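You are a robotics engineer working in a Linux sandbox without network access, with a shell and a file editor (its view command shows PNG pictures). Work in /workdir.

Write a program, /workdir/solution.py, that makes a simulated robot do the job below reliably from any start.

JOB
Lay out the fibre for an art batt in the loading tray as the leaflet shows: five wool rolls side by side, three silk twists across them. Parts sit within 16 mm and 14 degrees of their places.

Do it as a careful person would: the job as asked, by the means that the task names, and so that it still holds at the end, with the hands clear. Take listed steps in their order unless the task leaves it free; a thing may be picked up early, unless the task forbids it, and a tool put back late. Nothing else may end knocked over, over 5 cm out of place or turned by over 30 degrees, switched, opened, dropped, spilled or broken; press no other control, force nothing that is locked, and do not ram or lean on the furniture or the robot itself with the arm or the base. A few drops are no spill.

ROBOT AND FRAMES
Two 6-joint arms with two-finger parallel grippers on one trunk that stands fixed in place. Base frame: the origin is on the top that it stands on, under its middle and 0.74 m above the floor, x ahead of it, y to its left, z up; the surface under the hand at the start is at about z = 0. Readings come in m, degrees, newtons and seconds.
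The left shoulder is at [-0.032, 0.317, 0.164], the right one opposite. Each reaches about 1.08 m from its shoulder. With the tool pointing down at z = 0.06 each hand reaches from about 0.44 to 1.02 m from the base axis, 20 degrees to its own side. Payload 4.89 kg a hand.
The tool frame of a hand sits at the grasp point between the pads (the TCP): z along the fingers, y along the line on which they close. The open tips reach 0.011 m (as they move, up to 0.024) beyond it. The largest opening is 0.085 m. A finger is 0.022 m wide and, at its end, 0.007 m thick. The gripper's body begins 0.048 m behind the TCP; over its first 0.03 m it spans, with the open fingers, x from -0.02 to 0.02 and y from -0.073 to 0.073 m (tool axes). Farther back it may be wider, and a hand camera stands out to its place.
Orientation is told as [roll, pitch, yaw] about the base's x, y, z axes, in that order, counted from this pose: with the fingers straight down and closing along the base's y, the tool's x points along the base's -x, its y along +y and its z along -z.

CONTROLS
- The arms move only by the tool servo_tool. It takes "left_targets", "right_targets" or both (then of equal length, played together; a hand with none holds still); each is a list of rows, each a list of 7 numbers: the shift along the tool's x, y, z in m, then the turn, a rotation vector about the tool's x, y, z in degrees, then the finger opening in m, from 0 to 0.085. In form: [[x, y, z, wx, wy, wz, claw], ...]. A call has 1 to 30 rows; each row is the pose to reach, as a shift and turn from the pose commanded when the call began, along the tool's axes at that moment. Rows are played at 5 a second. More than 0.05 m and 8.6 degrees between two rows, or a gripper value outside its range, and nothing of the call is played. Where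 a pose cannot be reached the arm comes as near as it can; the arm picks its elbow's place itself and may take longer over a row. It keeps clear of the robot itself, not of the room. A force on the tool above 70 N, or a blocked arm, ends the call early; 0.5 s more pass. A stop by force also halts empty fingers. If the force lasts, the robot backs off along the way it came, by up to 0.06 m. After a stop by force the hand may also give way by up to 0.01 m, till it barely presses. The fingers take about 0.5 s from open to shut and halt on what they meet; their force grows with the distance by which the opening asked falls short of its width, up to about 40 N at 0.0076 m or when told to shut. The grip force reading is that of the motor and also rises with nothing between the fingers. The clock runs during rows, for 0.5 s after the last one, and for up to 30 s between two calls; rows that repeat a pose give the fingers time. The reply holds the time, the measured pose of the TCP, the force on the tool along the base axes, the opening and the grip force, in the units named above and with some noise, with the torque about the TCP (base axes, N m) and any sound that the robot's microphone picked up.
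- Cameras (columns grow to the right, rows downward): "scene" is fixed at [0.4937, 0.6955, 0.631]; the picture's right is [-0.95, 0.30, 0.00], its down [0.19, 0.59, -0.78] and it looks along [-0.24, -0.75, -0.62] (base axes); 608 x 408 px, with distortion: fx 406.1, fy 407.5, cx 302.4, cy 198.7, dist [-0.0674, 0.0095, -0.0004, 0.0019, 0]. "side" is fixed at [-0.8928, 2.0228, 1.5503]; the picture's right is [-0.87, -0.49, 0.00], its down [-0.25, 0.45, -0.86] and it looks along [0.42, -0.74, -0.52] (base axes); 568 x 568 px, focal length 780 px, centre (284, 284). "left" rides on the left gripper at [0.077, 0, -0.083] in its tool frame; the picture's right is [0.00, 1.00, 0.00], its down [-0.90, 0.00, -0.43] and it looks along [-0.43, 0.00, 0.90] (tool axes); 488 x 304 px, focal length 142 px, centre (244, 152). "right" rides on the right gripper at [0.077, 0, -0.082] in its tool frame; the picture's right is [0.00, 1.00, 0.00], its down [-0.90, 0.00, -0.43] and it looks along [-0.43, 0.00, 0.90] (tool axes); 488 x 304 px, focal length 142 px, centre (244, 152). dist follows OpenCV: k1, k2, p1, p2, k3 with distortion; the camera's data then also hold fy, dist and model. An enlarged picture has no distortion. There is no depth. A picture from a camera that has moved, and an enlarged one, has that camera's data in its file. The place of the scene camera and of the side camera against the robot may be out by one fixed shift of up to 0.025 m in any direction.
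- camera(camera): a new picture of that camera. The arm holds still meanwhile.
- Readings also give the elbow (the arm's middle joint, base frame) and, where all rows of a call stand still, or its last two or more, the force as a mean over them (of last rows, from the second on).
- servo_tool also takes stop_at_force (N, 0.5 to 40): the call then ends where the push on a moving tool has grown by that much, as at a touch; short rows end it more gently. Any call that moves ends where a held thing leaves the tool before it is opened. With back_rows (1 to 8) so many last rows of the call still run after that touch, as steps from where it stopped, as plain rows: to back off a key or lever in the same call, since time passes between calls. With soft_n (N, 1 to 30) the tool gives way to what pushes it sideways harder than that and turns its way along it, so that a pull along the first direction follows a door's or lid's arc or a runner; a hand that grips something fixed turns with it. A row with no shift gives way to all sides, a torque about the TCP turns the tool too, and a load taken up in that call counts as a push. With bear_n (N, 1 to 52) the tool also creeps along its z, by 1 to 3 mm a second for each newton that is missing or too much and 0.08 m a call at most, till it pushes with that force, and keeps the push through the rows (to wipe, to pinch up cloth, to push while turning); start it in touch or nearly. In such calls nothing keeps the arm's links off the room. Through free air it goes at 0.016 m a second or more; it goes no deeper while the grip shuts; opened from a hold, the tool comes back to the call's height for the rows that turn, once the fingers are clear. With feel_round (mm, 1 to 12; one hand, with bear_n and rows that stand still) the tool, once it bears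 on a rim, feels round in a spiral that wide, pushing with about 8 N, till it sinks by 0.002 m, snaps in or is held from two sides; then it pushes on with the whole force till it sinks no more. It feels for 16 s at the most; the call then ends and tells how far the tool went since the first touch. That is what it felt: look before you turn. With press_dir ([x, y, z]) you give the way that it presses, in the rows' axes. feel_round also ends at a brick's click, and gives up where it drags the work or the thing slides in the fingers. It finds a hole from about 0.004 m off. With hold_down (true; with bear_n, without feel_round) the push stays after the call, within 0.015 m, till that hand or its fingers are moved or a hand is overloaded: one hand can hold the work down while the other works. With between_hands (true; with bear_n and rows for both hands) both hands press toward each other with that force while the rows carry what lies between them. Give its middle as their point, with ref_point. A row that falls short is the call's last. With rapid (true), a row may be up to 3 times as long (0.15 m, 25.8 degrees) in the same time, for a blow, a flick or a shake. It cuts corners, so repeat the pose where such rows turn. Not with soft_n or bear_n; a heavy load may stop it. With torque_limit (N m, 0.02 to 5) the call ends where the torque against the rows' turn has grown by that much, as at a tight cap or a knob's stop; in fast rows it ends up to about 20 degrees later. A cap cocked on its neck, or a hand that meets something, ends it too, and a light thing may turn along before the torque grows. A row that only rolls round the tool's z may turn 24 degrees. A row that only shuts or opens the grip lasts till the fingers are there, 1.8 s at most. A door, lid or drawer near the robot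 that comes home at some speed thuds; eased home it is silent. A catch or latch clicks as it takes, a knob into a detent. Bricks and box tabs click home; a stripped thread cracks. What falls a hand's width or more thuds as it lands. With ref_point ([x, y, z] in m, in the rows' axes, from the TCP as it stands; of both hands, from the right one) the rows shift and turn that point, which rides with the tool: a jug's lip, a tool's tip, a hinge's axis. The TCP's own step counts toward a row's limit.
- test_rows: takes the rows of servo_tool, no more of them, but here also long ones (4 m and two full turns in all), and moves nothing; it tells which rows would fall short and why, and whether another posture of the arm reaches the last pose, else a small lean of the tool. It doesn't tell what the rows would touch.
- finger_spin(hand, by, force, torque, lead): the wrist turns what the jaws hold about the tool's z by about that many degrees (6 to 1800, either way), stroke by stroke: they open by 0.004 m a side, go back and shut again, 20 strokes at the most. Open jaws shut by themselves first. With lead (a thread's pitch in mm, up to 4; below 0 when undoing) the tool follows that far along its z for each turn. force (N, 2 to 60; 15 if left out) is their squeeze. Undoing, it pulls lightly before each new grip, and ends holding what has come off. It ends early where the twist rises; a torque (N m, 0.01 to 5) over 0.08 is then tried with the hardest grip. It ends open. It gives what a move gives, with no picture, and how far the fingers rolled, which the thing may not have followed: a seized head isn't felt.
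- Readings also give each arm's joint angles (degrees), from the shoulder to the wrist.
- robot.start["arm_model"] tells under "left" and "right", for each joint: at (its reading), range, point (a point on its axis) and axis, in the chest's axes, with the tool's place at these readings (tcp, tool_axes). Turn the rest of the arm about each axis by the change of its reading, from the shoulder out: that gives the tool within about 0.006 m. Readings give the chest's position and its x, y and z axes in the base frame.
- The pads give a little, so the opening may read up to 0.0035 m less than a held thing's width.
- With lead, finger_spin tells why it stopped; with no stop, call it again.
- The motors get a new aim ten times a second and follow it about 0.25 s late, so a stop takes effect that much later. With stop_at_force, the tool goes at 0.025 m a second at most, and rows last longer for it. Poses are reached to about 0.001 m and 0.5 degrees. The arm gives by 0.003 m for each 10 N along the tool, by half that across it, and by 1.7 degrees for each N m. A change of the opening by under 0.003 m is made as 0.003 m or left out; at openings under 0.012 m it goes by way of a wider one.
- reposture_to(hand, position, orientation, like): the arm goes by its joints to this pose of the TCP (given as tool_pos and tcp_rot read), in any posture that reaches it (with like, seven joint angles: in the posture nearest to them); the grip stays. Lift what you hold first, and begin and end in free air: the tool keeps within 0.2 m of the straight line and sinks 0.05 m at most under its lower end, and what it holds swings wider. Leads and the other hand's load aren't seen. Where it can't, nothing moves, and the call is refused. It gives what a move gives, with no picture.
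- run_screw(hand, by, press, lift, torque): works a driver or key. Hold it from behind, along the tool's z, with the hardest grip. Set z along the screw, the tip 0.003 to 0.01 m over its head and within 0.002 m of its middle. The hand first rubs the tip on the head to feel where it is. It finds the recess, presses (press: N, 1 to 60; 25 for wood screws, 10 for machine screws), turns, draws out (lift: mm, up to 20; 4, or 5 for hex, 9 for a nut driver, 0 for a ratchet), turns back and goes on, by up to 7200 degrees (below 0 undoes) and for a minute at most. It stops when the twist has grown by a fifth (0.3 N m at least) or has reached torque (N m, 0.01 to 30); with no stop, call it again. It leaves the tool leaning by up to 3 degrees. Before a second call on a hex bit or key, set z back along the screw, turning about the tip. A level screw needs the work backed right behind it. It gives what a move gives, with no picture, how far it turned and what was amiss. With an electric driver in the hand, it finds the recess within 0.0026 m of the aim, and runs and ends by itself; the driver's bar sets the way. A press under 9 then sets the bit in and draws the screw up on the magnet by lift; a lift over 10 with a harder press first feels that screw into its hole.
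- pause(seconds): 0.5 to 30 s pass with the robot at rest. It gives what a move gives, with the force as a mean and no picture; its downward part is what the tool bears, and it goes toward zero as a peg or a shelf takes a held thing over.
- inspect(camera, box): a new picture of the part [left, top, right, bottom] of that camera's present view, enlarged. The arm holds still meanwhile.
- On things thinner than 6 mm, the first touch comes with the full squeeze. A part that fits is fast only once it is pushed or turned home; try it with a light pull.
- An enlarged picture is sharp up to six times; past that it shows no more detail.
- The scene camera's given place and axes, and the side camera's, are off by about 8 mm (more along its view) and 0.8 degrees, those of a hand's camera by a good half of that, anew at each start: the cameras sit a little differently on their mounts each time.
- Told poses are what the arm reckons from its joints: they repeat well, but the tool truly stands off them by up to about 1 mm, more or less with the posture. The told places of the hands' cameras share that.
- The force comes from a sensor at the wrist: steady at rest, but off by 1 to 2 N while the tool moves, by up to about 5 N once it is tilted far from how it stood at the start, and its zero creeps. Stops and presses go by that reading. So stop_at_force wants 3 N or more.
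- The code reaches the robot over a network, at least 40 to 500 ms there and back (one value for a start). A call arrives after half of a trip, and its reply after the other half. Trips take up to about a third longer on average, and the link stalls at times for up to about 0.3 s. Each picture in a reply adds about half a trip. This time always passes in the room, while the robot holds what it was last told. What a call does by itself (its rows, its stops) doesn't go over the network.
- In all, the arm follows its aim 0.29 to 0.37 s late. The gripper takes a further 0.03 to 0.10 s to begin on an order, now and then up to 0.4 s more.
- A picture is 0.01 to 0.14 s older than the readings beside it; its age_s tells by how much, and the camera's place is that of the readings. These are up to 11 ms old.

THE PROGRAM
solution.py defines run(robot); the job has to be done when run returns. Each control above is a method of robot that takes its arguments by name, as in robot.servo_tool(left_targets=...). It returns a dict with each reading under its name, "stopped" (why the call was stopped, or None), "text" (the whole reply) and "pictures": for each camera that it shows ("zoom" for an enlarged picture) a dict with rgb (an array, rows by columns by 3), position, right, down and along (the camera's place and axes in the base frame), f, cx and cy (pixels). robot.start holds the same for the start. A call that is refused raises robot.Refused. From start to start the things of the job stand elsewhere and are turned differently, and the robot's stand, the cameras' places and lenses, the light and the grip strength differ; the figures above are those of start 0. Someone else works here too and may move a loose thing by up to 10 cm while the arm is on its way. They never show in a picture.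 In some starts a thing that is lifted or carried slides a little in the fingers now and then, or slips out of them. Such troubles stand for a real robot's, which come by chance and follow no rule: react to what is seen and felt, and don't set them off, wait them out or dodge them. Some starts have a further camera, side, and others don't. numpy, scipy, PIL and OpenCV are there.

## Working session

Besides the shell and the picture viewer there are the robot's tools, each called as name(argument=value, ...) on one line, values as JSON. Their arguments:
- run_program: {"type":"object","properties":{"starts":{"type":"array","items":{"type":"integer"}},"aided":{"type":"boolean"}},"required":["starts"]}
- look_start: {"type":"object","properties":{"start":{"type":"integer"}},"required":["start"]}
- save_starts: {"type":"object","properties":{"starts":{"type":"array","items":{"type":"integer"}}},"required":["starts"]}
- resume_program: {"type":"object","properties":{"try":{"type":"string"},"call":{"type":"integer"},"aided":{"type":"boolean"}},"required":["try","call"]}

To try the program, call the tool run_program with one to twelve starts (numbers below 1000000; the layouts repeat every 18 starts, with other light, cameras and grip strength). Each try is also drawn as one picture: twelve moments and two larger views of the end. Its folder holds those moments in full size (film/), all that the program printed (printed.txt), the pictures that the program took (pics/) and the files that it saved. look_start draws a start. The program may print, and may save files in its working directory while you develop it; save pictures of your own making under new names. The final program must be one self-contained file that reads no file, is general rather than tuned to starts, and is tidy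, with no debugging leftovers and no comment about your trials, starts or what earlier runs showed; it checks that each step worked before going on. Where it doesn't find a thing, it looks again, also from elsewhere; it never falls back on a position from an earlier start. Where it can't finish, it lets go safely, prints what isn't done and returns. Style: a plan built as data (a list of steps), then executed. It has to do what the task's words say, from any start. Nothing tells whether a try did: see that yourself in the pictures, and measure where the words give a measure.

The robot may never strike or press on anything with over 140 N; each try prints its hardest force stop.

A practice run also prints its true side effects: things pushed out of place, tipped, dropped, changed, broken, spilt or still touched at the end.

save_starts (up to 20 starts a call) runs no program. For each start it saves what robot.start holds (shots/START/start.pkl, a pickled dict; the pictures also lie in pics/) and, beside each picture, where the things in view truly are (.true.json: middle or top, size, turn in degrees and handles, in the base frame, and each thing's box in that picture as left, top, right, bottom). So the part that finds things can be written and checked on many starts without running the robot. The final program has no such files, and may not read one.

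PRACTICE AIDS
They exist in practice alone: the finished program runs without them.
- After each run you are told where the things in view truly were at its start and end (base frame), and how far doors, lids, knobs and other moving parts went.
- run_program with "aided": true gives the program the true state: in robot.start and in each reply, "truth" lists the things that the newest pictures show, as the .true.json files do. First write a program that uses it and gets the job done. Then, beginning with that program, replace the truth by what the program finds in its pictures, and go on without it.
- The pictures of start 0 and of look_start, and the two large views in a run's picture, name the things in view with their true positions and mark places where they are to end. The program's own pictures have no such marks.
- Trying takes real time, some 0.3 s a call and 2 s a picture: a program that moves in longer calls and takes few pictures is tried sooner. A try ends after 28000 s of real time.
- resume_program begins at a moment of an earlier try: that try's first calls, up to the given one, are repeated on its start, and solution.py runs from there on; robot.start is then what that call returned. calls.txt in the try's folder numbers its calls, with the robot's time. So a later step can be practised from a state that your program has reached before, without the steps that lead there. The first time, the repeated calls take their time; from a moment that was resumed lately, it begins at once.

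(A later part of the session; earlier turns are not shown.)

run_program(starts=[36,37,38,39,40,41], aided=true)

```text
start 36: the program ran to its end; ended at 334 s after 300 calls; force stops 0; side effects: none; picture: runs/010_start36/film.png
truly, at the start (base frame, m): white loading tray middle [0.329, -0.086, 0.017], turned -4.0 degrees; cream wool roll middle [0.432, 0.18, 0.019], turned -6.0 degrees; yellow wool roll middle [0.432, -0.303, 0.019], turned 96.0 degrees; orange wool roll middle [0.425, 0.35, 0.019], turned 13.0 degrees; red wool roll middle [0.378, -0.441, 0.019], turned -7.0 degrees; purple wool roll middle [0.327, 0.255, 0.019], turned 6.0 degrees; teal silk twist middle [0.274, -0.394, 0.014], turned -89.0 degrees; pink silk twist middle [0.047, 0.198, 0.008], turned 103.0 degrees; blue silk twist middle [0.232, -0.348, 0.014], turned -93.0 degrees; second fibre tray middle [0.352, -0.356, 0.007], turned -89.0 degrees; art batt leaflet middle [0.648, -0.167, 0.133], turned -90.0 degrees
truly, at the end (base frame, m): white loading tray middle [0.329, -0.086, 0.017], turned -4.0 degrees; cream wool roll middle [0.245, -0.075, 0.027], turned 86.0 degrees; yellow wool roll middle [0.288, -0.076, 0.027], turned 86.0 degrees; orange wool roll middle [0.328, -0.079, 0.027], turned 86.0 degrees; red wool roll middle [0.366, -0.081, 0.027], turned 87.0 degrees; purple wool roll middle [0.412, -0.085, 0.027], turned 86.0 degrees; teal silk twist middle [0.329, -0.119, 0.048], turned -4.0 degrees; pink silk twist middle [0.33, -0.078, 0.048], turned -4.0 degrees; blue silk twist middle [0.334, -0.039, 0.048], turned 177.0 degrees
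All eight parts lie in their places.

start 37: the program ran to its end; ended at 500 s after 430 calls; force stops 0; side effects: none; picture: runs/010_start37/film.png
truly, at the start (base frame, m): white loading tray middle [0.326, -0.055, 0.017], turned 157.0 degrees; cream wool roll middle [0.439, 0.224, 0.019], turned 85.0 degrees; yellow wool roll middle [0.432, -0.295, 0.019], turned -3.0 degrees; orange wool roll middle [0.432, 0.33, 0.019], turned 0.0 degrees; red wool roll middle [0.435, -0.433, 0.02], turned -55.0 degrees; purple wool roll middle [0.327, 0.255, 0.019], turned 6.0 degrees; teal silk twist middle [0.302, -0.365, 0.014], turned -88.0 degrees; pink silk twist middle [0.088, 0.217, 0.008], turned 85.0 degrees; blue silk twist middle [0.175, -0.345, 0.008], turned 92.0 degrees; art batt leaflet middle [0.64, -0.055, 0.133], turned -90.0 degrees; second fibre tray middle [0.357, -0.365, 0.007], turned -90.0 degrees; first fibre tray middle [0.357, 0.255, 0.007], turned -90.0 degrees
truly, at the end (base frame, m): white loading tray middle [0.325, -0.055, 0.017], turned 157.0 degrees; cream wool roll middle [0.401, -0.094, 0.027], turned 67.0 degrees; yellow wool roll middle [0.364, -0.08, 0.027], turned 66.0 degrees; orange wool roll middle [0.325, -0.063, 0.027], turned 66.0 degrees; red wool roll middle [0.29, -0.049, 0.027], turned -113.0 degrees; purple wool roll middle [0.246, -0.03, 0.027], turned 67.0 degrees; teal silk twist middle [0.34, -0.026, 0.048], turned 156.0 degrees; pink silk twist middle [0.323, -0.063, 0.048], turned 156.0 degrees; blue silk twist middle [0.309, -0.098, 0.048], turned 157.0 degrees
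lay: the blue part has slipped out
lay: the fingers missed the blue part
lay: the fingers missed the blue part
lay: the fingers missed the blue part
lay: the fingers missed the blue part
lay: the fingers missed the blue part
lay: the fingers missed the blue part
lay: the fingers missed the blue part
lay: the fingers missed the blue part
All eight parts lie in their places.

start 38: the program ran to its end; ended at 681 s after 652 calls; force stops 0; side effects: none; picture: runs/010_start38/film.png
truly, at the start (base frame, m): white loading tray middle [0.316, 0.042, 0.017], turned 32.0 degrees; cream wool roll middle [0.412, 0.317, 0.019], turned -10.0 degrees; yellow wool roll middle [0.39, -0.206, 0.019], turned -5.0 degrees; orange wool roll middle [0.423, 0.467, 0.019], turned -4.0 degrees; red wool roll middle [0.401, -0.299, 0.019], turned 1.0 degrees; purple wool roll middle [0.313, 0.399, 0.019], turned 2.0 degrees; teal silk twist middle [0.258, -0.273, 0.014], turned -90.0 degrees; pink silk twist middle [0.208, 0.407, 0.014], turned -95.0 degrees; blue silk twist middle [0.192, -0.245, 0.014], turned -86.0 degrees; first fibre tray middle [0.343, 0.397, 0.007], turned -94.0 degrees; second fibre tray middle [0.313, -0.274, 0.007], turned -92.0 degrees
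truly, at the end (base frame, m): white loading tray middle [0.318, 0.044, 0.017], turned 32.0 degrees; cream wool roll middle [0.244, 0.002, 0.027], turned 123.0 degrees; yellow wool roll middle [0.275, 0.025, 0.027], turned -58.0 degrees; orange wool roll middle [0.31, 0.048, 0.027], turned -58.0 degrees; red wool roll middle [0.346, 0.069, 0.027], turned -59.0 degrees; purple wool roll middle [0.383, 0.095, 0.027], turned -58.0 degrees; teal silk twist middle [0.339, 0.017, 0.048], turned -148.0 degrees; pink silk twist middle [0.316, 0.052, 0.048], turned 32.0 degrees; blue silk twist middle [0.296, 0.085, 0.048], turned -149.0 degrees
truly, parts that move: brown carton left wall turns from 90 (shut) to 0 (open) degrees: 2 at the start, 2 to 2 on the way, 2 at the end; brown carton left bottom flap turns from 90 (shut) to 0 (open) degrees: 0 at the start, 0 to 0 on the way, 0 at the end; brown carton left top flap turns from 90 (shut) to 0 (open) degrees: 0 at the start, 0 to 0 on the way, 0 at the end
lay: the left arm was stopped: stopped in row 9 (left hand): the held thing left the tool; the commanded pose is now the measured one
lay: the orange part is not where it was
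lay: the teal part has slipped out
lay: the fingers missed the teal part
lay: the fingers missed the teal part
lay: the right arm was stopped: stopped in row 4 (right hand): the held thing left the tool; the commanded pose is now the measured one
lay: the teal part has slipped out
lay: the right arm cannot follow its path
lay: the right arm cannot follow its path
lay: the pink part has slipped out
lay: the fingers missed the pink part
lay: the fingers missed the pink part
lay: the fingers missed the pink part
lay: the fingers missed the pink part
lay: the fingers missed the pink part
lay: the fingers missed the pink part
lay: the fingers missed the blue part
All eight parts lie in their places.

start 39: the program ran to its end; ended at 313 s after 292 calls; force stops 0; side effects: none; picture: runs/010_start39/film.png
truly, at the start (base frame, m): white loading tray middle [0.417, -0.078, 0.017], turned -81.0 degrees; cream wool roll middle [0.4, 0.174, 0.019], turned 8.0 degrees; yellow wool roll middle [0.428, -0.304, 0.019], turned -6.0 degrees; orange wool roll middle [0.432, 0.33, 0.019], turned 0.0 degrees; red wool roll middle [0.449, -0.457, 0.02], turned -156.0 degrees; purple wool roll middle [0.327, 0.255, 0.019], turned 6.0 degrees; teal silk twist middle [0.295, -0.367, 0.014], turned -91.0 degrees; pink silk twist middle [0.075, 0.247, 0.008], turned -63.0 degrees; blue silk twist middle [0.23, -0.353, 0.014], turned -97.0 degrees; art batt leaflet middle [0.644, -0.049, 0.133], turned -92.0 degrees; second fibre tray middle [0.349, -0.37, 0.007], turned -93.0 degrees
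truly, at the end (base frame, m): white loading tray middle [0.417, -0.078, 0.017], turned -81.0 degrees; cream wool roll middle [0.412, 0.008, 0.027], turned 8.0 degrees; yellow wool roll middle [0.419, -0.036, 0.027], turned 8.0 degrees; orange wool roll middle [0.426, -0.075, 0.027], turned 8.0 degrees; red wool roll middle [0.431, -0.118, 0.027], turned -172.0 degrees; purple wool roll middle [0.438, -0.161, 0.027], turned 8.0 degrees; teal silk twist middle [0.386, -0.08, 0.048], turned -82.0 degrees; pink silk twist middle [0.427, -0.077, 0.048], turned -81.0 degrees; blue silk twist middle [0.467, -0.068, 0.048], turned -82.0 degrees
All eight parts lie in their places.

start 40: the program ran to its end; ended at 317 s after 300 calls; force stops 0; side effects: none; picture: runs/010_start40/film.png
truly, at the start (base frame, m): white loading tray middle [0.363, -0.054, 0.017], turned 49.0 degrees; cream wool roll middle [0.458, 0.208, 0.019], turned 65.0 degrees; yellow wool roll middle [0.418, -0.304, 0.02], turned 33.0 degrees; orange wool roll middle [0.432, 0.33, 0.019], turned 0.0 degrees; red wool roll middle [0.386, -0.446, 0.019], turned 39.0 degrees; purple wool roll middle [0.327, 0.255, 0.019], turned 6.0 degrees; teal silk twist middle [0.273, -0.392, 0.014], turned -79.0 degrees; pink silk twist middle [0.076, 0.182, 0.008], turned 74.0 degrees; blue silk twist middle [0.208, -0.392, 0.014], turned -85.0 degrees; art batt leaflet middle [0.64, -0.055, 0.133], turned -90.0 degrees; second fibre tray middle [0.328, -0.384, 0.007], turned -81.0 degrees; first fibre tray middle [0.357, 0.255, 0.007], turned -90.0 degrees
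truly, at the end (base frame, m): white loading tray middle [0.363, -0.053, 0.017], turned 49.0 degrees; cream wool roll middle [0.305, -0.113, 0.027], turned -41.0 degrees; yellow wool roll middle [0.327, -0.084, 0.027], turned -41.0 degrees; orange wool roll middle [0.356, -0.048, 0.027], turned -42.0 degrees; red wool roll middle [0.383, -0.019, 0.027], turned -41.0 degrees; purple wool roll middle [0.411, 0.014, 0.027], turned -41.0 degrees; teal silk twist middle [0.387, -0.071, 0.048], turned -131.0 degrees; pink silk twist middle [0.357, -0.047, 0.048], turned 48.0 degrees; blue silk twist middle [0.328, -0.021, 0.048], turned -131.0 degrees
All eight parts lie in their places.

start 41: the program ran to its end; ended at 376 s after 302 calls; force stops 0; side effects: none; picture: runs/010_start41/film.png
truly, at the start (base frame, m): white loading tray middle [0.312, -0.033, 0.017], turned 176.0 degrees; cream wool roll middle [0.441, 0.237, 0.019], turned 93.0 degrees; yellow wool roll middle [0.44, -0.338, 0.02], turned -70.0 degrees; orange wool roll middle [0.42, 0.366, 0.019], turned 0.0 degrees; red wool roll middle [0.398, -0.473, 0.019], turned -167.0 degrees; purple wool roll middle [0.315, 0.29, 0.019], turned 6.0 degrees; teal silk twist middle [0.27, -0.405, 0.014], turned -86.0 degrees; pink silk twist middle [0.21, 0.29, 0.014], turned -91.0 degrees; blue silk twist middle [0.205, -0.398, 0.014], turned -92.0 degrees; second fibre tray middle [0.325, -0.403, 0.007], turned -88.0 degrees; art batt leaflet middle [0.638, -0.079, 0.133], turned -92.0 degrees; first fibre tray middle [0.345, 0.29, 0.007], turned -90.0 degrees
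truly, at the end (base frame, m): white loading tray middle [0.311, -0.033, 0.017], turned 176.0 degrees; cream wool roll middle [0.397, -0.047, 0.027], turned 86.0 degrees; yellow wool roll middle [0.352, -0.044, 0.027], turned -94.0 degrees; orange wool roll middle [0.312, -0.041, 0.027], turned 86.0 degrees; red wool roll middle [0.275, -0.038, 0.027], turned -95.0 degrees; purple wool roll middle [0.228, -0.035, 0.027], turned 87.0 degrees; teal silk twist middle [0.315, -0.002, 0.048], turned 175.0 degrees; pink silk twist middle [0.313, -0.04, 0.048], turned -5.0 degrees; blue silk twist middle [0.31, -0.081, 0.048], turned -4.0 degrees
All eight parts lie in their places.
```

```bash
cd /workdir; grep -v "changed by as much" runs/010_start37/notes.txt | cut -c1-165 | sed -n '36,200p' | head -40; echo; grep -v "changed by as much" runs/010_start38/notes.txt | cut -c1-200 | sed -n '11,20p;36,100p' | head -66; for s in 36 39 40 41; do grep -h "held teal\|held blue" runs/010_start$s/notes.txt | cut -c1-120 | sed -n '1p;3p'; done
```

```text
[216 p44 t259]   descend short 0.7
[224 p46 t267]   check cr(-4 -3 0|0) ye(-4 -0 0|-0) or(-3 -1 -0|-1) re(-6 1 0|1) pu(2 1 0|1) te(-1 0 0|-0)
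[230 p48 t272] grasp pink left at [0.087 0.215 0.01 ] c2.0 yaw-95 roll0 pitch23 off0 gaps[49 49] err(-2.3 0.8 2.4|-0.4 sl2.8/0)
[236 p48 t280]   descend short -0.2
[239 p49 t283]   held pink w0.0141 [ 2.2 -0.2 22.8  0.1 21.8]  err(-0.5 -0.1 3.2|-0.3 sl-1.0/0)
[242 p50 t287]   held pink w0.0141 [ 3.6 -0.7 23.   0.  20.8]  err(0.5 0.6 3.8|0.2 sl-1.4/1)
[246 p50 t292]   descend short 3.8
[254 p52 t300]   check cr(-4 -2 0|-0) ye(-5 0 -0|-0) or(-3 -1 0|-2) re(-7 1 0|0) pu(2 -0 0|-0) te(-2 0 0|-0) pi(-1 1 0|-1)
[262 p54 t310] grasp blue right at [ 0.174 -0.346  0.014] c18.6 yaw91 roll0 pitch40 off23 gaps[49  2] err(-0.9 1.3 6.0|-0.6 sl0.0/0)
[268 p54 t317]   descend short 4.3
[269 p54 t319] stop stopped in row 2 (right hand): the held thing left the tool; the commanded pose is now the measured one
[270 p54 t321] >>> lay: the blue part has slipped out
[276 p56 t324] grasp blue right at [ 0.163 -0.344  0.008] c8.0 yaw93 roll0 pitch40 off23 gaps[49 15] err(-0.5 0.2 0.0|0.0 sl-0.0/0)
[282 p56 t333]   descend short 2.4
[283 p56 t335] stop stopped in row 2 (right hand): the held thing left the tool; the commanded pose is now the measured one
[284 p56 t336] >>> lay: the fingers missed the blue part
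[291 p58 t341] grasp blue right at [ 0.162 -0.345  0.008] c7.0 yaw95 roll0 pitch40 off34 gaps[49 49] err(-1.0 0.4 0.0|0.1 sl-0.0/0)
[297 p58 t349]   descend short 2.1
[299 p58 t353] >>> lay: the fingers missed the blue part
[306 p60 t358] grasp blue right at [ 0.161 -0.346  0.008] c7.0 yaw95 roll0 pitch40 off34 gaps[49 49] err(-0.7 -0.1 0.0|-0.1 sl-0.0/0)
[312 p60 t366]   descend short 2.0
[313 p60 t368] stop stopped in row 2 (right hand): the held thing left the tool; the commanded pose is now the measured one
[314 p60 t370] >>> lay: the fingers missed the blue part
[321 p62 t374] grasp blue right at [ 0.16  -0.346  0.008] c7.0 yaw95 roll0 pitch40 off34 gaps[49 49] err(-1.1 -0.2 -0.0|0.7 sl-0.0/0)
[327 p62 t382]   descend short 2.0
[328 p62 t385] stop stopped in row 2 (right hand): the held thing left the tool; the commanded pose is now the measured one
[329 p62 t386] >>> lay: the fingers missed the blue part
[336 p64 t391] grasp blue right at [ 0.16  -0.347  0.008] c7.0 yaw95 roll0 pitch40 off34 gaps[49 49] err(-0.7 0.3 0.0|0.1 sl-0.0/0)
[342 p64 t399]   descend short 0.5
[343 p64 t401] stop stopped in row 2 (right hand): the held thing left the tool; the commanded pose is now the measured one
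[344 p64 t403] >>> lay: the fingers missed the blue part
[351 p66 t408] grasp blue right at [ 0.16  -0.347  0.008] c7.0 yaw95 roll0 pitch40 off34 gaps[49 49] err(-1.3 0.6 0.0|0.4 sl-0.0/0)
[357 p66 t416]   descend short 0.3
[359 p66 t420] >>> lay: the fingers missed the blue part
[366 p68 t424] grasp blue right at [ 0.159 -0.347  0.008] c7.0 yaw95 roll0 pitch40 off34 gaps[49 21] err(-0.1 0.6 0.0|0.5 sl-0.0/0)
[372 p68 t432]   descend short -0.4
[373 p68 t434] stop stopped in row 2 (right hand): the held thing left the tool; the commanded pose is now the measured one
[374 p68 t436] >>> lay: the fingers missed the blue part
[381 p70 t440] grasp blue right at [ 0.159 -0.348  0.008] c7.1 yaw96 roll0 pitch40 off34 gaps[49 49] err(-0.6 0.4 0.0|0.7 sl-0.0/0)
[387 p70 t448]   descend short 0.1

[83 p19 t97]   descend short 5.2
[91 p21 t102]   check cr(1 -2 0|-0)
[99 p23 t111] grasp yellow right at [ 0.389 -0.206  0.019] c0.0 yaw175 roll0 pitch-0 off0 gaps[43 43] err(-1.3 -0.2 -0.0|0.3 sl0.0/0)
[107 p23 t123]   descend short -0.2
[110 p24 t126]   held yellow w0.0339 [ 2.8 -1.3 19.8  0.   0.9]  err(1.2 0.6 0.2|0.2 sl1.0/1)
[113 p25 t129]   held yellow w0.0339 [ 1.7 -0.9 19.7  0.4  0.9]  err(0.6 0.3 0.0|-0.1 sl0.1/1)
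[117 p25 t134]   descend short 9.5
[125 p27 t140]   check cr(-3 -3 0|1) ye(-0 -0 -0|0)
[135 p29 t152] >>> lay: the orange part is not where it was
[157 p35 t175]   check cr(-4 -3 -0|1) ye(-1 -0 0|0)
[243 p51 t268]   held purple w0.0339 [ 0.3 -1.5 21.6  0.3  8.4]  err(0.1 -0.8 1.5|0.1 sl-2.3/1)
[247 p51 t273]   descend short 9.4
[255 p53 t278]   check cr(-5 -2 0|1) ye(-6 -0 -0|0) or(-4 0 0|-0) re(-5 -1 -0|-1) pu(0 1 -0|-1)
[263 p55 t287] grasp teal right at [ 0.258 -0.272  0.014] c1.6 yaw90 roll0 pitch10 off0 gaps[43 49] err(-0.9 0.1 -0.0|0.3 sl-0.0/0)
[269 p55 t295]   descend short 0.7
[270 p55 t296] stop stopped in row 2 (right hand): the held thing left the tool; the commanded pose is now the measured one
[271 p55 t298] >>> lay: the teal part has slipped out
[277 p57 t301] grasp teal right at [ 0.261 -0.272  0.014] c1.4 yaw90 roll0 pitch10 off0 gaps[46 49] err(-0.1 -0.6 -0.0|-0.0 sl0.0/0)
[283 p57 t308]   descend short -0.4
[285 p57 t312] >>> lay: the fingers missed the teal part
[292 p59 t316] grasp teal right at [ 0.261 -0.272  0.014] c1.4 yaw90 roll0 pitch10 off0 gaps[46 49] err(0.0 -0.6 0.0|-0.3 sl-0.0/0)
[298 p59 t323]   descend short -0.3
[300 p59 t327] >>> lay: the fingers missed the teal part
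[307 p61 t331] grasp teal right at [ 0.262 -0.272  0.014] c1.4 yaw-90 roll0 pitch-10 off0 gaps[49 47] err(-0.4 -0.0 0.0|-0.2 sl-0.0/0)
[315 p61 t344]   descend short 0.4
[316 p61 t346] stop stopped in row 2 (right hand): the held thing left the tool; the commanded pose is now the measured one
[317 p61 t347] stop stopped in row 4 (right hand): the held thing left the tool; the commanded pose is now the measured one
[317 p61 t347] >>> lay: the right arm was stopped: stopped in row 4 (right hand): the held thing left the tool; the commanded pose is now the measured one
[323 p63 t350] grasp teal right at [ 0.262 -0.271  0.014] c1.3 yaw90 roll0 pitch10 off0 gaps[47 49] err(-1.3 -1.2 -0.0|-0.1 sl0.0/0)
[331 p63 t363]   descend short 0.3
[332 p63 t365] stop stopped in row 2 (right hand): the held thing left the tool; the commanded pose is now the measured one
[333 p63 t366] >>> lay: the teal part has slipped out
[339 p65 t369] grasp teal right at [ 0.263 -0.271  0.014] c1.3 yaw90 roll0 pitch10 off0 gaps[48 49] err(-1.1 -0.4 0.0|-0.3 sl-0.0/0)
[345 p65 t376]   descend short 0.1
[348 p66 t380]   held teal w0.0141 [ 4.1 -0.3 20.8  0.1 12.4]  err(2.7 -0.1 1.0|-0.3 sl2.7/0)
[351 p67 t383]   held teal w0.0141 [ 4.4 -0.  21.2  0.  14.6]  err(3.2 0.5 1.5|-0.4 sl2.3/1)
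[355 p67 t389]   descend short 1.9
[363 p69 t396]   check cr(-3 -3 0|1) ye(-5 -1 -0|0) or(-3 -1 0|-1) re(-4 -1 -0|-1) pu(1 1 0|-1) te(4 -1 0|-0)
[377 p72 t415] test right hand would fall short: row 1 (row 1: the arm would meet the robot's body; short by 0.036 m and 0.0 degrees; no clear posture reaches the last pose from here; it does with the
[377 p72 t415] >>> lay: the right arm cannot follow its path
[383 p73 t422] test right hand would fall short: row 1 (row 1: the arm would meet the robot's body; short by 0.037 m and 0.0 degrees; no clear posture reaches the last pose from here; it does with the
[383 p73 t422] >>> lay: the right arm cannot follow its path
[391 p75 t433] grasp pink left at [0.207 0.409 0.014] c13.9 yaw-96 roll0 pitch40 off34 gaps[49 18] err(-1.7 -0.8 -0.0|-0.6 sl-0.0/0)
[397 p75 t440]   descend short -0.3
[398 p75 t442] stop stopped in row 2 (left hand): the held thing left the tool; the commanded pose is now the measured one
[400 p76 t443]   held pink w0.0141 [31.4 -1.3 54.5  0.2 36. ]  err(0.8 -0.4 -2.3|-0.6 sl-3.9/0)
[403 p77 t446]   held pink w0.0141 [29.  -1.7 54.6  0.6 32.7]  err(3.1 -1.1 -3.8|0.3 sl-3.4/4)
[407 p77 t451]   descend short 0.2
[415 p79 t459]   check cr(-5 -2 0|0) ye(-6 -0 -0|0) or!(-3 -1 0|-1) re(-4 -1 -0|-1) pu(0 0 -0|-1) te(3 0 -0|-0) pi(3 -0 0|-0)
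[421 p81 t464] grasp pink left at [0.317 0.049 0.048] c0.7 yaw31 roll0 pitch-0 off0 gaps[49 19] err(0.5 1.9 -0.0|-0.7 sl0.0/0)
[427 p81 t471]   descend short 1.9
[429 p81 t474] >>> lay: the pink part has slipped out
[435 p83 t479]   check cr(-5 -2 0|0) ye(-6 -1 0|0) or(-5 -1 0|-1) re(-5 -2 -0|-1) pu(0 0 0|-1) te(4 -1 0|-0) pi!(1 -2 -0|-0)
[447 p87 t490] grasp pink left at [0.368 0.033 0.064] c0.5 yaw122 roll0 pitch-0 off0 gaps[49 49] err(-0.8 -1.5 -0.3|-0.1 sl0.0/0)
[453 p87 t497]   descend short -0.2
[455 p87 t500] >>> lay: the fingers missed the pink part
[462 p89 t504]   check cr(-4 -3 0|1) ye(-6 -0 -0|0) or(-5 0 4|-1) re(-4 -3 -0|-1) pu(1 0 0|-2) te(3 -3 0|-0) pi!(36 -43 16|89)
[468 p91 t507] grasp pink left at [0.369 0.034 0.065] c0.5 yaw121 roll0 pitch-0 off0 gaps[49 49] err(-0.2 -1.9 0.7|-0.7 sl0.2/0)
[474 p91 t513]   descend short -0.5
[476 p91 t517] >>> lay: the fingers missed the pink part
[483 p93 t521]   check cr(-4 -4 0|1) ye(-6 -0 -0|0) or(-4 -1 -0|-0) re(-3 -4 -0|0) pu(1 0 0|-1) te(4 -3 0|-0) pi!(39 -42 14|88)
[489 p95 t524] grasp pink left at [0.371 0.034 0.064] c0.5 yaw121 roll0 pitch-0 off0 gaps[49 49] err(-1.0 -2.3 -0.1|-0.4 sl0.1/0)
[495 p95 t530]   descend short 0.1
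[496 p95 t532] stop stopped in row 2 (left hand): the held thing left the tool; the commanded pose is now the measured one
[497 p95 t534] >>> lay: the fingers missed the pink part
[504 p97 t538]   check cr(-5 -4 0|1) ye(-6 -1 -0|0) or!(-4 38 1|-1) re(-3 -5 -0|1) pu(1 0 0|-1) te(3 -3 0|-0) pi!(40 -42 15|88)
[215 p43 t243]   held teal w0.0145 [ 2.4  0.5 19.2 -0.   1.9]  err(-1.5 1.0 -0.7|-0.2 sl2.0/1)
[277 p55 t310]   held blue w0.0139 [ 1.  -0.7 19.3 -0.1  1.7]  err(2.4 0.7 -0.1|-0.5 sl1.7/2)
[209 p43 t225]   held teal w0.0140 [ 1.   1.  19.3 -0.1  0.3]  err(1.4 -1.3 -0.3|-0.2 sl0.4/1)
[269 p55 t290]   held blue w0.0140 [ 0.8  0.6 19.2  0.   0.8]  err(0.6 -1.1 -3.4|-0.4 sl0.8/0)
[211 p43 t220]   held teal w0.0143 [ 0.5 -1.  19.1 -0.2  4. ]  err(1.8 1.3 -3.0|-0.5 sl3.9/0)
[277 p55 t295]   held blue w0.0143 [32.9  1.3 54.6 -1.1 37.1]  err(-1.8 -1.3 -2.8|-0.8 sl-2.9/1)
[213 p43 t263]   held teal w0.0139 [ 1.2 -0.7 19.2 -0.3  2.5]  err(1.4 0.7 0.5|0.3 sl2.8/0)
[277 p55 t343]   held blue w0.0139 [31.1 -0.3 54.9  0.4 39.6]  err(-4.2 0.6 0.1|0.1 sl-0.5/2)
```

```bash
cd /workdir && ls && wc -l src/*.py && cat src/a_head.py src/b_arms.py
```

```text
dev
pics
runs
shots
solution.py
src
start0
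  122 src/a_head.py
  243 src/b_arms.py
  316 src/c_eyes.py
  106 src/d_grasp.py
  337 src/e_job.py
 1124 total
"""Lay out the fibre for an art batt: five wool rolls side by side, three silk twists across them.

Lengths are in metres and angles in degrees, in the robot's base frame unless said otherwise.
A tool pose is (x, y, z, yaw, roll, pitch): turned by yaw, then leaned across and along the pads.
A part's pose is (x, y, z, yaw, slope) of its middle and long axis; the tray's is (x, y, yaw).
"""
import itertools
from collections import namedtuple
from contextlib import suppress
from functools import partial

import cv2
import numpy as np
from scipy.spatial.transform import Rotation

# ---------------------------------------------------------------------------------- the job

# The solid size, the size that it looks with its fuzz, how far under its middle the fingertips
# go, and the opening that grips it, also where a twist rolls onto its narrow side in the fingers.
Shape = namedtuple("Shape", "length width height taper looks sink grip")
ROLL = Shape(0.139, 0.034, 0.026, taper=0.026, looks=(0.1445, 0.0365, 0.032), sink=0.003, grip=0.028)
TWIST = Shape(0.168, 0.020, 0.016, taper=0.027, looks=(0.176, 0.0223, 0.019), sink=0.005, grip=0.012)

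# The leaflet's layout in the tray's frame: the origin under its middle, y towards its open
# side, x to the right of someone at the closed side. "rest" is the height that a part lies on.
Place = namedtuple("Place", "shape x y turn rest")
TRAY_FLOOR = 0.014
LAYOUT = {
    "cream": Place(ROLL, -0.082, 0.008, 90, TRAY_FLOOR),
    "yellow": Place(ROLL, -0.041, 0.008, 90, TRAY_FLOOR),
    "orange": Place(ROLL, 0.0, 0.008, 90, TRAY_FLOOR),
    "red": Place(ROLL, 0.041, 0.008, 90, TRAY_FLOOR),
    "purple": Place(ROLL, 0.082, 0.008, 90, TRAY_FLOOR),
    "teal": Place(TWIST, 0.0, -0.032, 0, TRAY_FLOOR + ROLL.height),
    "pink": Place(TWIST, 0.0, 0.008, 0, TRAY_FLOOR + ROLL.height),
    "blue": Place(TWIST, 0.0, 0.048, 0, TRAY_FLOOR + ROLL.height),
}

PLAN = [
    ("survey",),
    ("calibrate", "right"),
    ("calibrate", "left"),
    ("lay", "cream"),
    ("lay", "yellow"),
    ("lay", "orange"),
    ("lay", "red"),
    ("lay", "purple"),
    ("lay", "teal"),
    ("lay", "pink"),
    ("lay", "blue"),
    ("review",),
]


class Setback(Exception):
    """A move or a look did not work out; the step may be tried again."""


class Unfinished(Exception):
    """A step could not be done."""


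# --------------------------------------------------------------------------------- geometry

UP = np.array([0.0, 0.0, 1.0])
FINGERS_DOWN = np.diag([-1.0, 1.0, -1.0])


def wrap(angle, period=360.0):
    return (angle + period / 2) % period - period / 2


def dot(a, b):
    return np.sum(a * b, axis=-1, keepdims=True)


def spin(yaw):
    return Rotation.from_euler("z", yaw, degrees=True).as_matrix()


def tool_axes(pose):
    return Rotation.from_euler("ZXY", np.asarray(pose)[..., 3:], degrees=True).as_matrix() @ FINGERS_DOWN


def part_axes(pose):
    return Rotation.from_euler("ZY", [pose[3], -pose[4]], degrees=True).as_matrix()


def ends(name, pose):
    """The ends of a part's core, which lies half its width under its skin."""
    shape = LAYOUT[name].shape
    return pose[:3] + np.outer([-1, 1], part_axes(pose)[:, 0]) * (shape.length - shape.width) / 2


def from_tray(tray, points):
    return np.asarray(points) @ spin(tray[2]).T + [tray[0], tray[1], 0.0]


def to_tray(tray, points):
    return (np.asarray(points) - [tray[0], tray[1], 0.0]) @ spin(tray[2])


def near_tray(tray, point, margin):
    return np.all(abs(to_tray(tray, point[:3])[:2]) < np.array([0.121, 0.0925]) + margin)


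def to_segment(points, a, b):
    """Distances of points (..., K, 3) from segments a-b (..., 3)."""
    a, way = a[..., None, :], (b - a)[..., None, :]
    share = np.clip(dot(points - a, way) / dot(way, way), 0, 1)
    return np.linalg.norm(points - a - share * way, axis=-1)


def shifted(pose, shift):
    return np.r_[pose[:3] + shift, pose[3:]]


def steps_between(start, goal, step, turn):
    count = max(1, np.linalg.norm(goal[:3] - start[:3]) / step, np.linalg.norm(goal[3:] - start[3:]) / turn)
    return np.linspace(start, goal, int(np.ceil(count)) + 1)[1:]


# --------------------------------------------------------------------------------- the arms

SIDE = {"left": 1.0, "right": -1.0}
OTHER = {"left": "right", "right": "left"}
ARM_BASE = np.array([0.06, 0.42, 0.164])
UPPER_ARM, FOREARM, WRIST_OFFSET, WRIST_LINK, HAND_LENGTH = 0.425, 0.392, 0.134, 0.1, 0.242
FINGER_WIDTH, FINGER_THICKNESS = 0.022, 0.009
# Balls (x, y, z, radius) round the fingers, knuckles, camera and wrist, in the tool's frame.
HAND_BALLS = np.array([
    [0, 0.042, 0, 0.02], [0, -0.042, 0, 0.02], [0, 0.058, -0.05, 0.027], [0, -0.058, -0.05, 0.027],
    [0.077, 0, -0.11, 0.034], [0, 0, -0.08, 0.054], [0, 0, -0.13, 0.054], [0, 0, -0.18, 0.054],
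    [0, 0, -0.25, 0.054]])
CAMERA_BALL = 4
# Capsules (end, end, radius) round the foot, the clamp and the pole between the arms.
TRUNK = [(np.array(a), np.array(b), radius) for a, b, radius in (
    ([0, 0, 0.0], [0, 0, 0.054], 0.04), ([0, 0, 0.06], [0.05, 0, 0.06], 0.025),
    ([-0.005, 0, 0.05], [-0.137, 0, 0.7], 0.012))]
MARGIN = 0.006
CARRY_HEIGHT = 0.102
LEAFLET_WIDTH, LEAFLET_HEIGHT, LEAFLET_LEAN = 0.42, 0.265, 0.57

Room = namedtuple("Room", "left right back leaflet_x leaflet_y")
Posture = namedtuple("Posture", "ok spin balls radii hand_count capsules")
Load = namedtuple("Load", "name pose")


def tip_reach(opening):
    """How far the fingertips reach beyond the TCP."""
    return np.interp(opening, [0.02, 0.034, 0.045, 0.06, 0.085], [0.0239, 0.0229, 0.0213, 0.0188, 0.0105])


def posture(hand, poses):
    """The elbow-up posture for each tool pose, with the arm as balls and as capsules."""
    poses = np.atleast_2d(poses)
    mirror = np.array([1.0, SIDE[hand], 1.0])
    axes = tool_axes(poses)
    tool_x, tool_z = axes[:, :, 0] * mirror, axes[:, :, 2] * mirror
    wrist = poses[:, :3] * mirror - HAND_LENGTH * tool_z - ARM_BASE
    radius = np.hypot(wrist[:, :1], wrist[:, 1:2])
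    azimuth = np.arctan2(wrist[:, 1:2], wrist[:, :1]) + np.arcsin(np.minimum(WRIST_OFFSET / radius, 1))
    out = np.hstack([np.cos(azimuth), np.sin(azimuth), 0 * azimuth])
    hinge = np.cross(UP, out)
    link = np.cross(tool_z, hinge)
    link /= np.linalg.norm(link, axis=1, keepdims=True)
    ahead, height = dot(wrist - WRIST_LINK * link, out), (wrist - WRIST_LINK * link)[:, 2:]
    cosine = (ahead ** 2 + height ** 2 - UPPER_ARM ** 2 - FOREARM ** 2) / (2 * UPPER_ARM * FOREARM)
    bend = np.arccos(np.clip(cosine, -1, 1))
    lean = np.arctan2(ahead, height) - np.arctan2(FOREARM * np.sin(bend), UPPER_ARM + FOREARM * np.cos(bend))
    last = np.degrees(np.arctan2(dot(tool_x, np.cross(tool_z, link)), -dot(tool_x, link)))
    ok = (radius > WRIST_OFFSET + 0.025) & (abs(np.degrees(bend) - 90) < 71) & (abs(last) < 171)

    upper = UPPER_ARM * (np.sin(lean) * out + np.cos(lean) * UP)
    base = np.broadcast_to(ARM_BASE, out.shape)
    shoulder, elbow = base - 0.138 * hinge, base + upper - 0.007 * hinge
    wrist_2 = base + wrist - WRIST_LINK * link
    wrist_1 = wrist_2 + 0.127 * hinge
    links = [wrist_1, wrist_2, elbow, elbow - 0.14 * hinge, shoulder + 0.5 * upper, shoulder + 0.75 * upper]
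    links += [elbow + share * (wrist_1 - elbow) for share in (0.2, 0.4, 0.6, 0.8)]
    hand_balls = poses[:, None, :3] + HAND_BALLS[:, :3] @ axes.transpose(0, 2, 1)
    balls = np.concatenate([hand_balls, np.stack(links, axis=1) * mirror], axis=1)
    radii = np.r_[HAND_BALLS[:, 3], 0.058, 0.054, 0.068, 0.068, 0.05, 0.05, [0.04] * 4]
    capsules = [(a * mirror, b * mirror, r) for a, b, r in (
        (base * [1, 1, 0], base, 0.068), (base, shoulder - 0.021 * hinge, 0.055),
        (shoulder, shoulder + upper, 0.068), (elbow, wrist_1, 0.055), (wrist_1, wrist_2, 0.06),
        (base + wrist, poses[:, :3] * mirror, 0.105))]
    return Posture(ok[:, 0], SIDE[hand] * (last + np.degrees(azimuth))[:, 0], balls, radii,
                   len(HAND_BALLS) + 2, capsules)


def unwound(hand, pose):
    """The pose with the yaw, of those a full turn apart, that lies in the wrist's range."""
    pose = np.array(pose, float)
    about = posture(hand, pose).spin[0]
    pose[3] = about + wrap(pose[3] - about)
    return pose


def room_distance(room, points):
    """Distance of points from the walls, the shelf at the table's left edge and the leaflet."""
    x, y, z = np.moveaxis(points, -1, 0)
    shelf = np.max([0.27 - x, room.left - y, z - 0.34], axis=0)
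    leaflet = np.max([(room.leaflet_x + LEAFLET_LEAN * z - x) / np.hypot(1, LEAFLET_LEAN),
                      abs(y - room.leaflet_y) - LEAFLET_WIDTH / 2, z - LEAFLET_HEIGHT], axis=0)
    return np.min([y - room.right, room.back - x, shelf, leaflet], axis=0)


def clearance(hand, poses, other_pose, room, load=None):
    """The least gap between the arm with its load and the robot or the room; -1 out of reach."""
    poses = np.atleast_2d(poses)
    arm = posture(hand, poses)
    balls, radii, count = arm.balls, arm.radii, arm.hand_count
    gaps = [balls[:, CAMERA_BALL, 2] - radii[CAMERA_BALL] - 0.05]
    if load:
        line = np.linspace(*ends(load.name, load.pose), 5)
        balls = np.concatenate([poses[:, None, :3] + line @ tool_axes(poses).transpose(0, 2, 1), balls], axis=1)
        radii, count = np.r_[[0.005] * 5, radii], count + 5
    for a, b, radius in arm.capsules[:3]:
        gaps.append((to_segment(balls[:, :count], a, b) - radii[:count] - radius - 0.012).min(axis=1))
    for a, b, radius in TRUNK + posture(OTHER[hand], other_pose).capsules:
        gaps.append((to_segment(balls, a, b) - radii - radius).min(axis=1))
    if room:
        gaps.append((room_distance(room, balls) - radii - 0.006).min(axis=1))
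    return np.where(arm.ok, np.min(gaps, axis=0), -1.0)


def parked(hand):
    """A pose high above the work, with the arm straight ahead of its base."""
    return np.array([ARM_BASE[0] + 0.32, SIDE[hand] * (ARM_BASE[1] - WRIST_OFFSET), 0.54, 0, 0, 0])


def lifted(pose, leaning):
    """The pose at the carrying height, straight up or back along a leaning tool."""
    way = -tool_axes(pose)[:, 2] if leaning else UP
    return shifted(pose, way * max(CARRY_HEIGHT - pose[2], 0.03) / way[2])


class Arms:
    """Moves the hands along paths that are clear of the robot and the room."""

    def __init__(self, robot):
        self.robot = robot
        self.readings = robot.start
        self.room = None
        self.aim = {hand: self.pose(hand) for hand in SIDE}
        self.opening = {hand: 0.085 for hand in SIDE}
        self.load = {hand: None for hand in SIDE}

    def pose(self, hand):
        turn = Rotation.from_euler("xyz", self.readings[hand + "_tcp_rot"], degrees=True)
        return unwound(hand, np.r_[self.readings[hand + "_tool_pos"], turn.as_euler("ZXY", degrees=True)])

    def gap(self, hand, poses):
        return clearance(hand, poses, self.aim[OTHER[hand]], self.room, self.load[hand])

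    def rows(self, hand, path):
        start, axes = self.aim[hand], tool_axes(self.aim[hand])
        turns = Rotation.from_matrix(axes.T @ tool_axes(path)).as_rotvec(degrees=True)
        rows = np.c_[(path[:, :3] - start[:3]) @ axes, turns, np.full(len(path), self.opening[hand])]
        return {hand + "_targets": rows.tolist()}

    def reaches(self, hand, path):
        return "short" not in self.robot.test_rows(**self.rows(hand, path))["text"]

    def play(self, hand, path, **options):
        """Plays up to 30 poses in one call; tells why it stopped early, or None."""
        path = np.atleast_2d(path)
        self.readings = self.robot.servo_tool(**self.rows(hand, path), **options)
        reached = self.pose(hand)
        miss = np.r_[reached[:3] - path[-1, :3], wrap(reached[3:] - path[-1, 3:])]
        on_track = np.abs(miss[:3]).max() < 0.004 and np.abs(miss[3:]).max() < 2
        self.aim[hand] = path[-1] + 0.3 * miss if on_track and not self.readings["stopped"] else reached
        return self.readings["stopped"]

    def follow(self, hand, path):
        """Plays a path of any length, each stretch of it tested first."""
        while len(path):
            turned = np.cumsum(np.abs(np.diff(np.vstack([self.aim[hand], path])[:, 3:], axis=0)).sum(axis=1))
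            count = min(30, int(np.searchsorted(turned, 170)))
            stretch, path = path[:count], path[count:]
            if not self.reaches(hand, stretch):
                raise Setback(f"the {hand} arm cannot follow its path")
            if self.play(hand, stretch):
                raise Setback(f"the {hand} arm was stopped: {self.readings['stopped']}")

    def path_through(self, hand, poses):
        step, turn = (0.032, 6.5) if self.load[hand] else (0.045, 7.8)
        legs = zip([self.aim[hand], *poses], poses)
        return np.vstack([steps_between(a, b, step, turn) for a, b in legs])

    def routes(self, hand, goal):
        """Ways to the goal, the plainest first: straight, or by way of an open spot."""
        start = self.aim[hand]
        yield [goal]
        height = max(min(start[2], goal[2]), CARRY_HEIGHT)
        spots = [np.array([x, y, z]) for x in (0.24, 0.32, 0.4) for y in np.arange(-0.3, 0.31, 0.1)
                 for z in (height, height + 0.12)]
        spots.sort(key=lambda spot: np.linalg.norm(spot - start[:3]) + np.linalg.norm(spot - goal[:3]))
        for spot in spots:
            early, late = np.r_[spot, start[3:]], np.r_[spot, goal[3:]]
            yield from ([early, goal], [late, goal], [early, late, goal])

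    def travel(self, hand, goal):
        """Goes through free air to the goal."""
        goal = unwound(hand, goal)
        wanted = min(2 * MARGIN, self.gap(hand, [self.aim[hand], goal]).min() - 0.003)
        if self.gap(hand, goal)[0] < 0:
            raise Setback(f"the {hand} hand has no room at its goal")
        for route in self.routes(hand, goal):
            path = self.path_through(hand, route)
            if self.gap(hand, path).min() >= wanted:
                return self.follow(hand, path)
        raise Setback(f"the {hand} arm has no clear way")

    def feel(self, hand, goal, slow):
        """Goes straight to the goal, the last stretch slowly, and ends at a touch."""
        way = goal[:3] - self.aim[hand][:3]
        near = shifted(goal, -way * min(1.0, slow / max(np.linalg.norm(way), 1e-6)))
        path = np.vstack([steps_between(self.aim[hand], near, 0.012, 4), steps_between(near, goal, 0.002, 4)])[:30]
        if not self.reaches(hand, path):
            raise Setback(f"the {hand} arm cannot reach down there")
        return self.play(hand, path, stop_at_force=4.5)

    def over(self, hand, pose):
        """The pose at the carrying height over this one; back along the tool if that is roomier."""
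        plumb, leaning = lifted(pose, False), lifted(pose, True)
        gaps = np.minimum(self.gap(hand, [plumb, leaning]), 3 * MARGIN)
        return plumb if gaps[0] >= gaps[1] else leaning

    def descend(self, hand, goal):
        """Comes down on the goal from right above it; tells how far short of it a touch left the hand."""
        above = shifted(goal, UP * min(0.035, self.aim[hand][2] - goal[2]))
        if not self.feel(hand, above, 0.002):
            self.feel(hand, goal, 0.02)
        return self.pose(hand)[2] - goal[2]

    def rise(self, hand):
        start = self.aim[hand]
        if start[2] < CARRY_HEIGHT - 0.005:
            path = self.path_through(hand, [shifted(start, UP * 0.012), shifted(start, UP * 0.025), self.over(hand, start)])
            if self.play(hand, path):
                raise Setback(f"the {hand} arm was stopped: {self.readings['stopped']}")

    def grip(self, hand, opening):
        self.opening[hand] = float(np.clip(opening, 0, 0.085))
        self.play(hand, [self.aim[hand]] * 2)

    def holds(self, hand):
        return self.readings[hand + "_width"] > self.opening[hand] + 0.0015

    def release(self, hand):
        """Opens the fingers just enough, for the sake of the neighbours, and rises."""
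        self.grip(hand, LAYOUT[self.load[hand].name].shape.width + 0.004)
        self.load[hand] = None
        self.rise(hand)

    def withdraw(self, hand):
        """After a setback: notes a lost load and gets the hand clear of the table."""
        if self.load[hand] and not self.holds(hand):
            self.load[hand] = None
        with suppress(Setback, self.robot.Refused):
            self.rise(hand)
```

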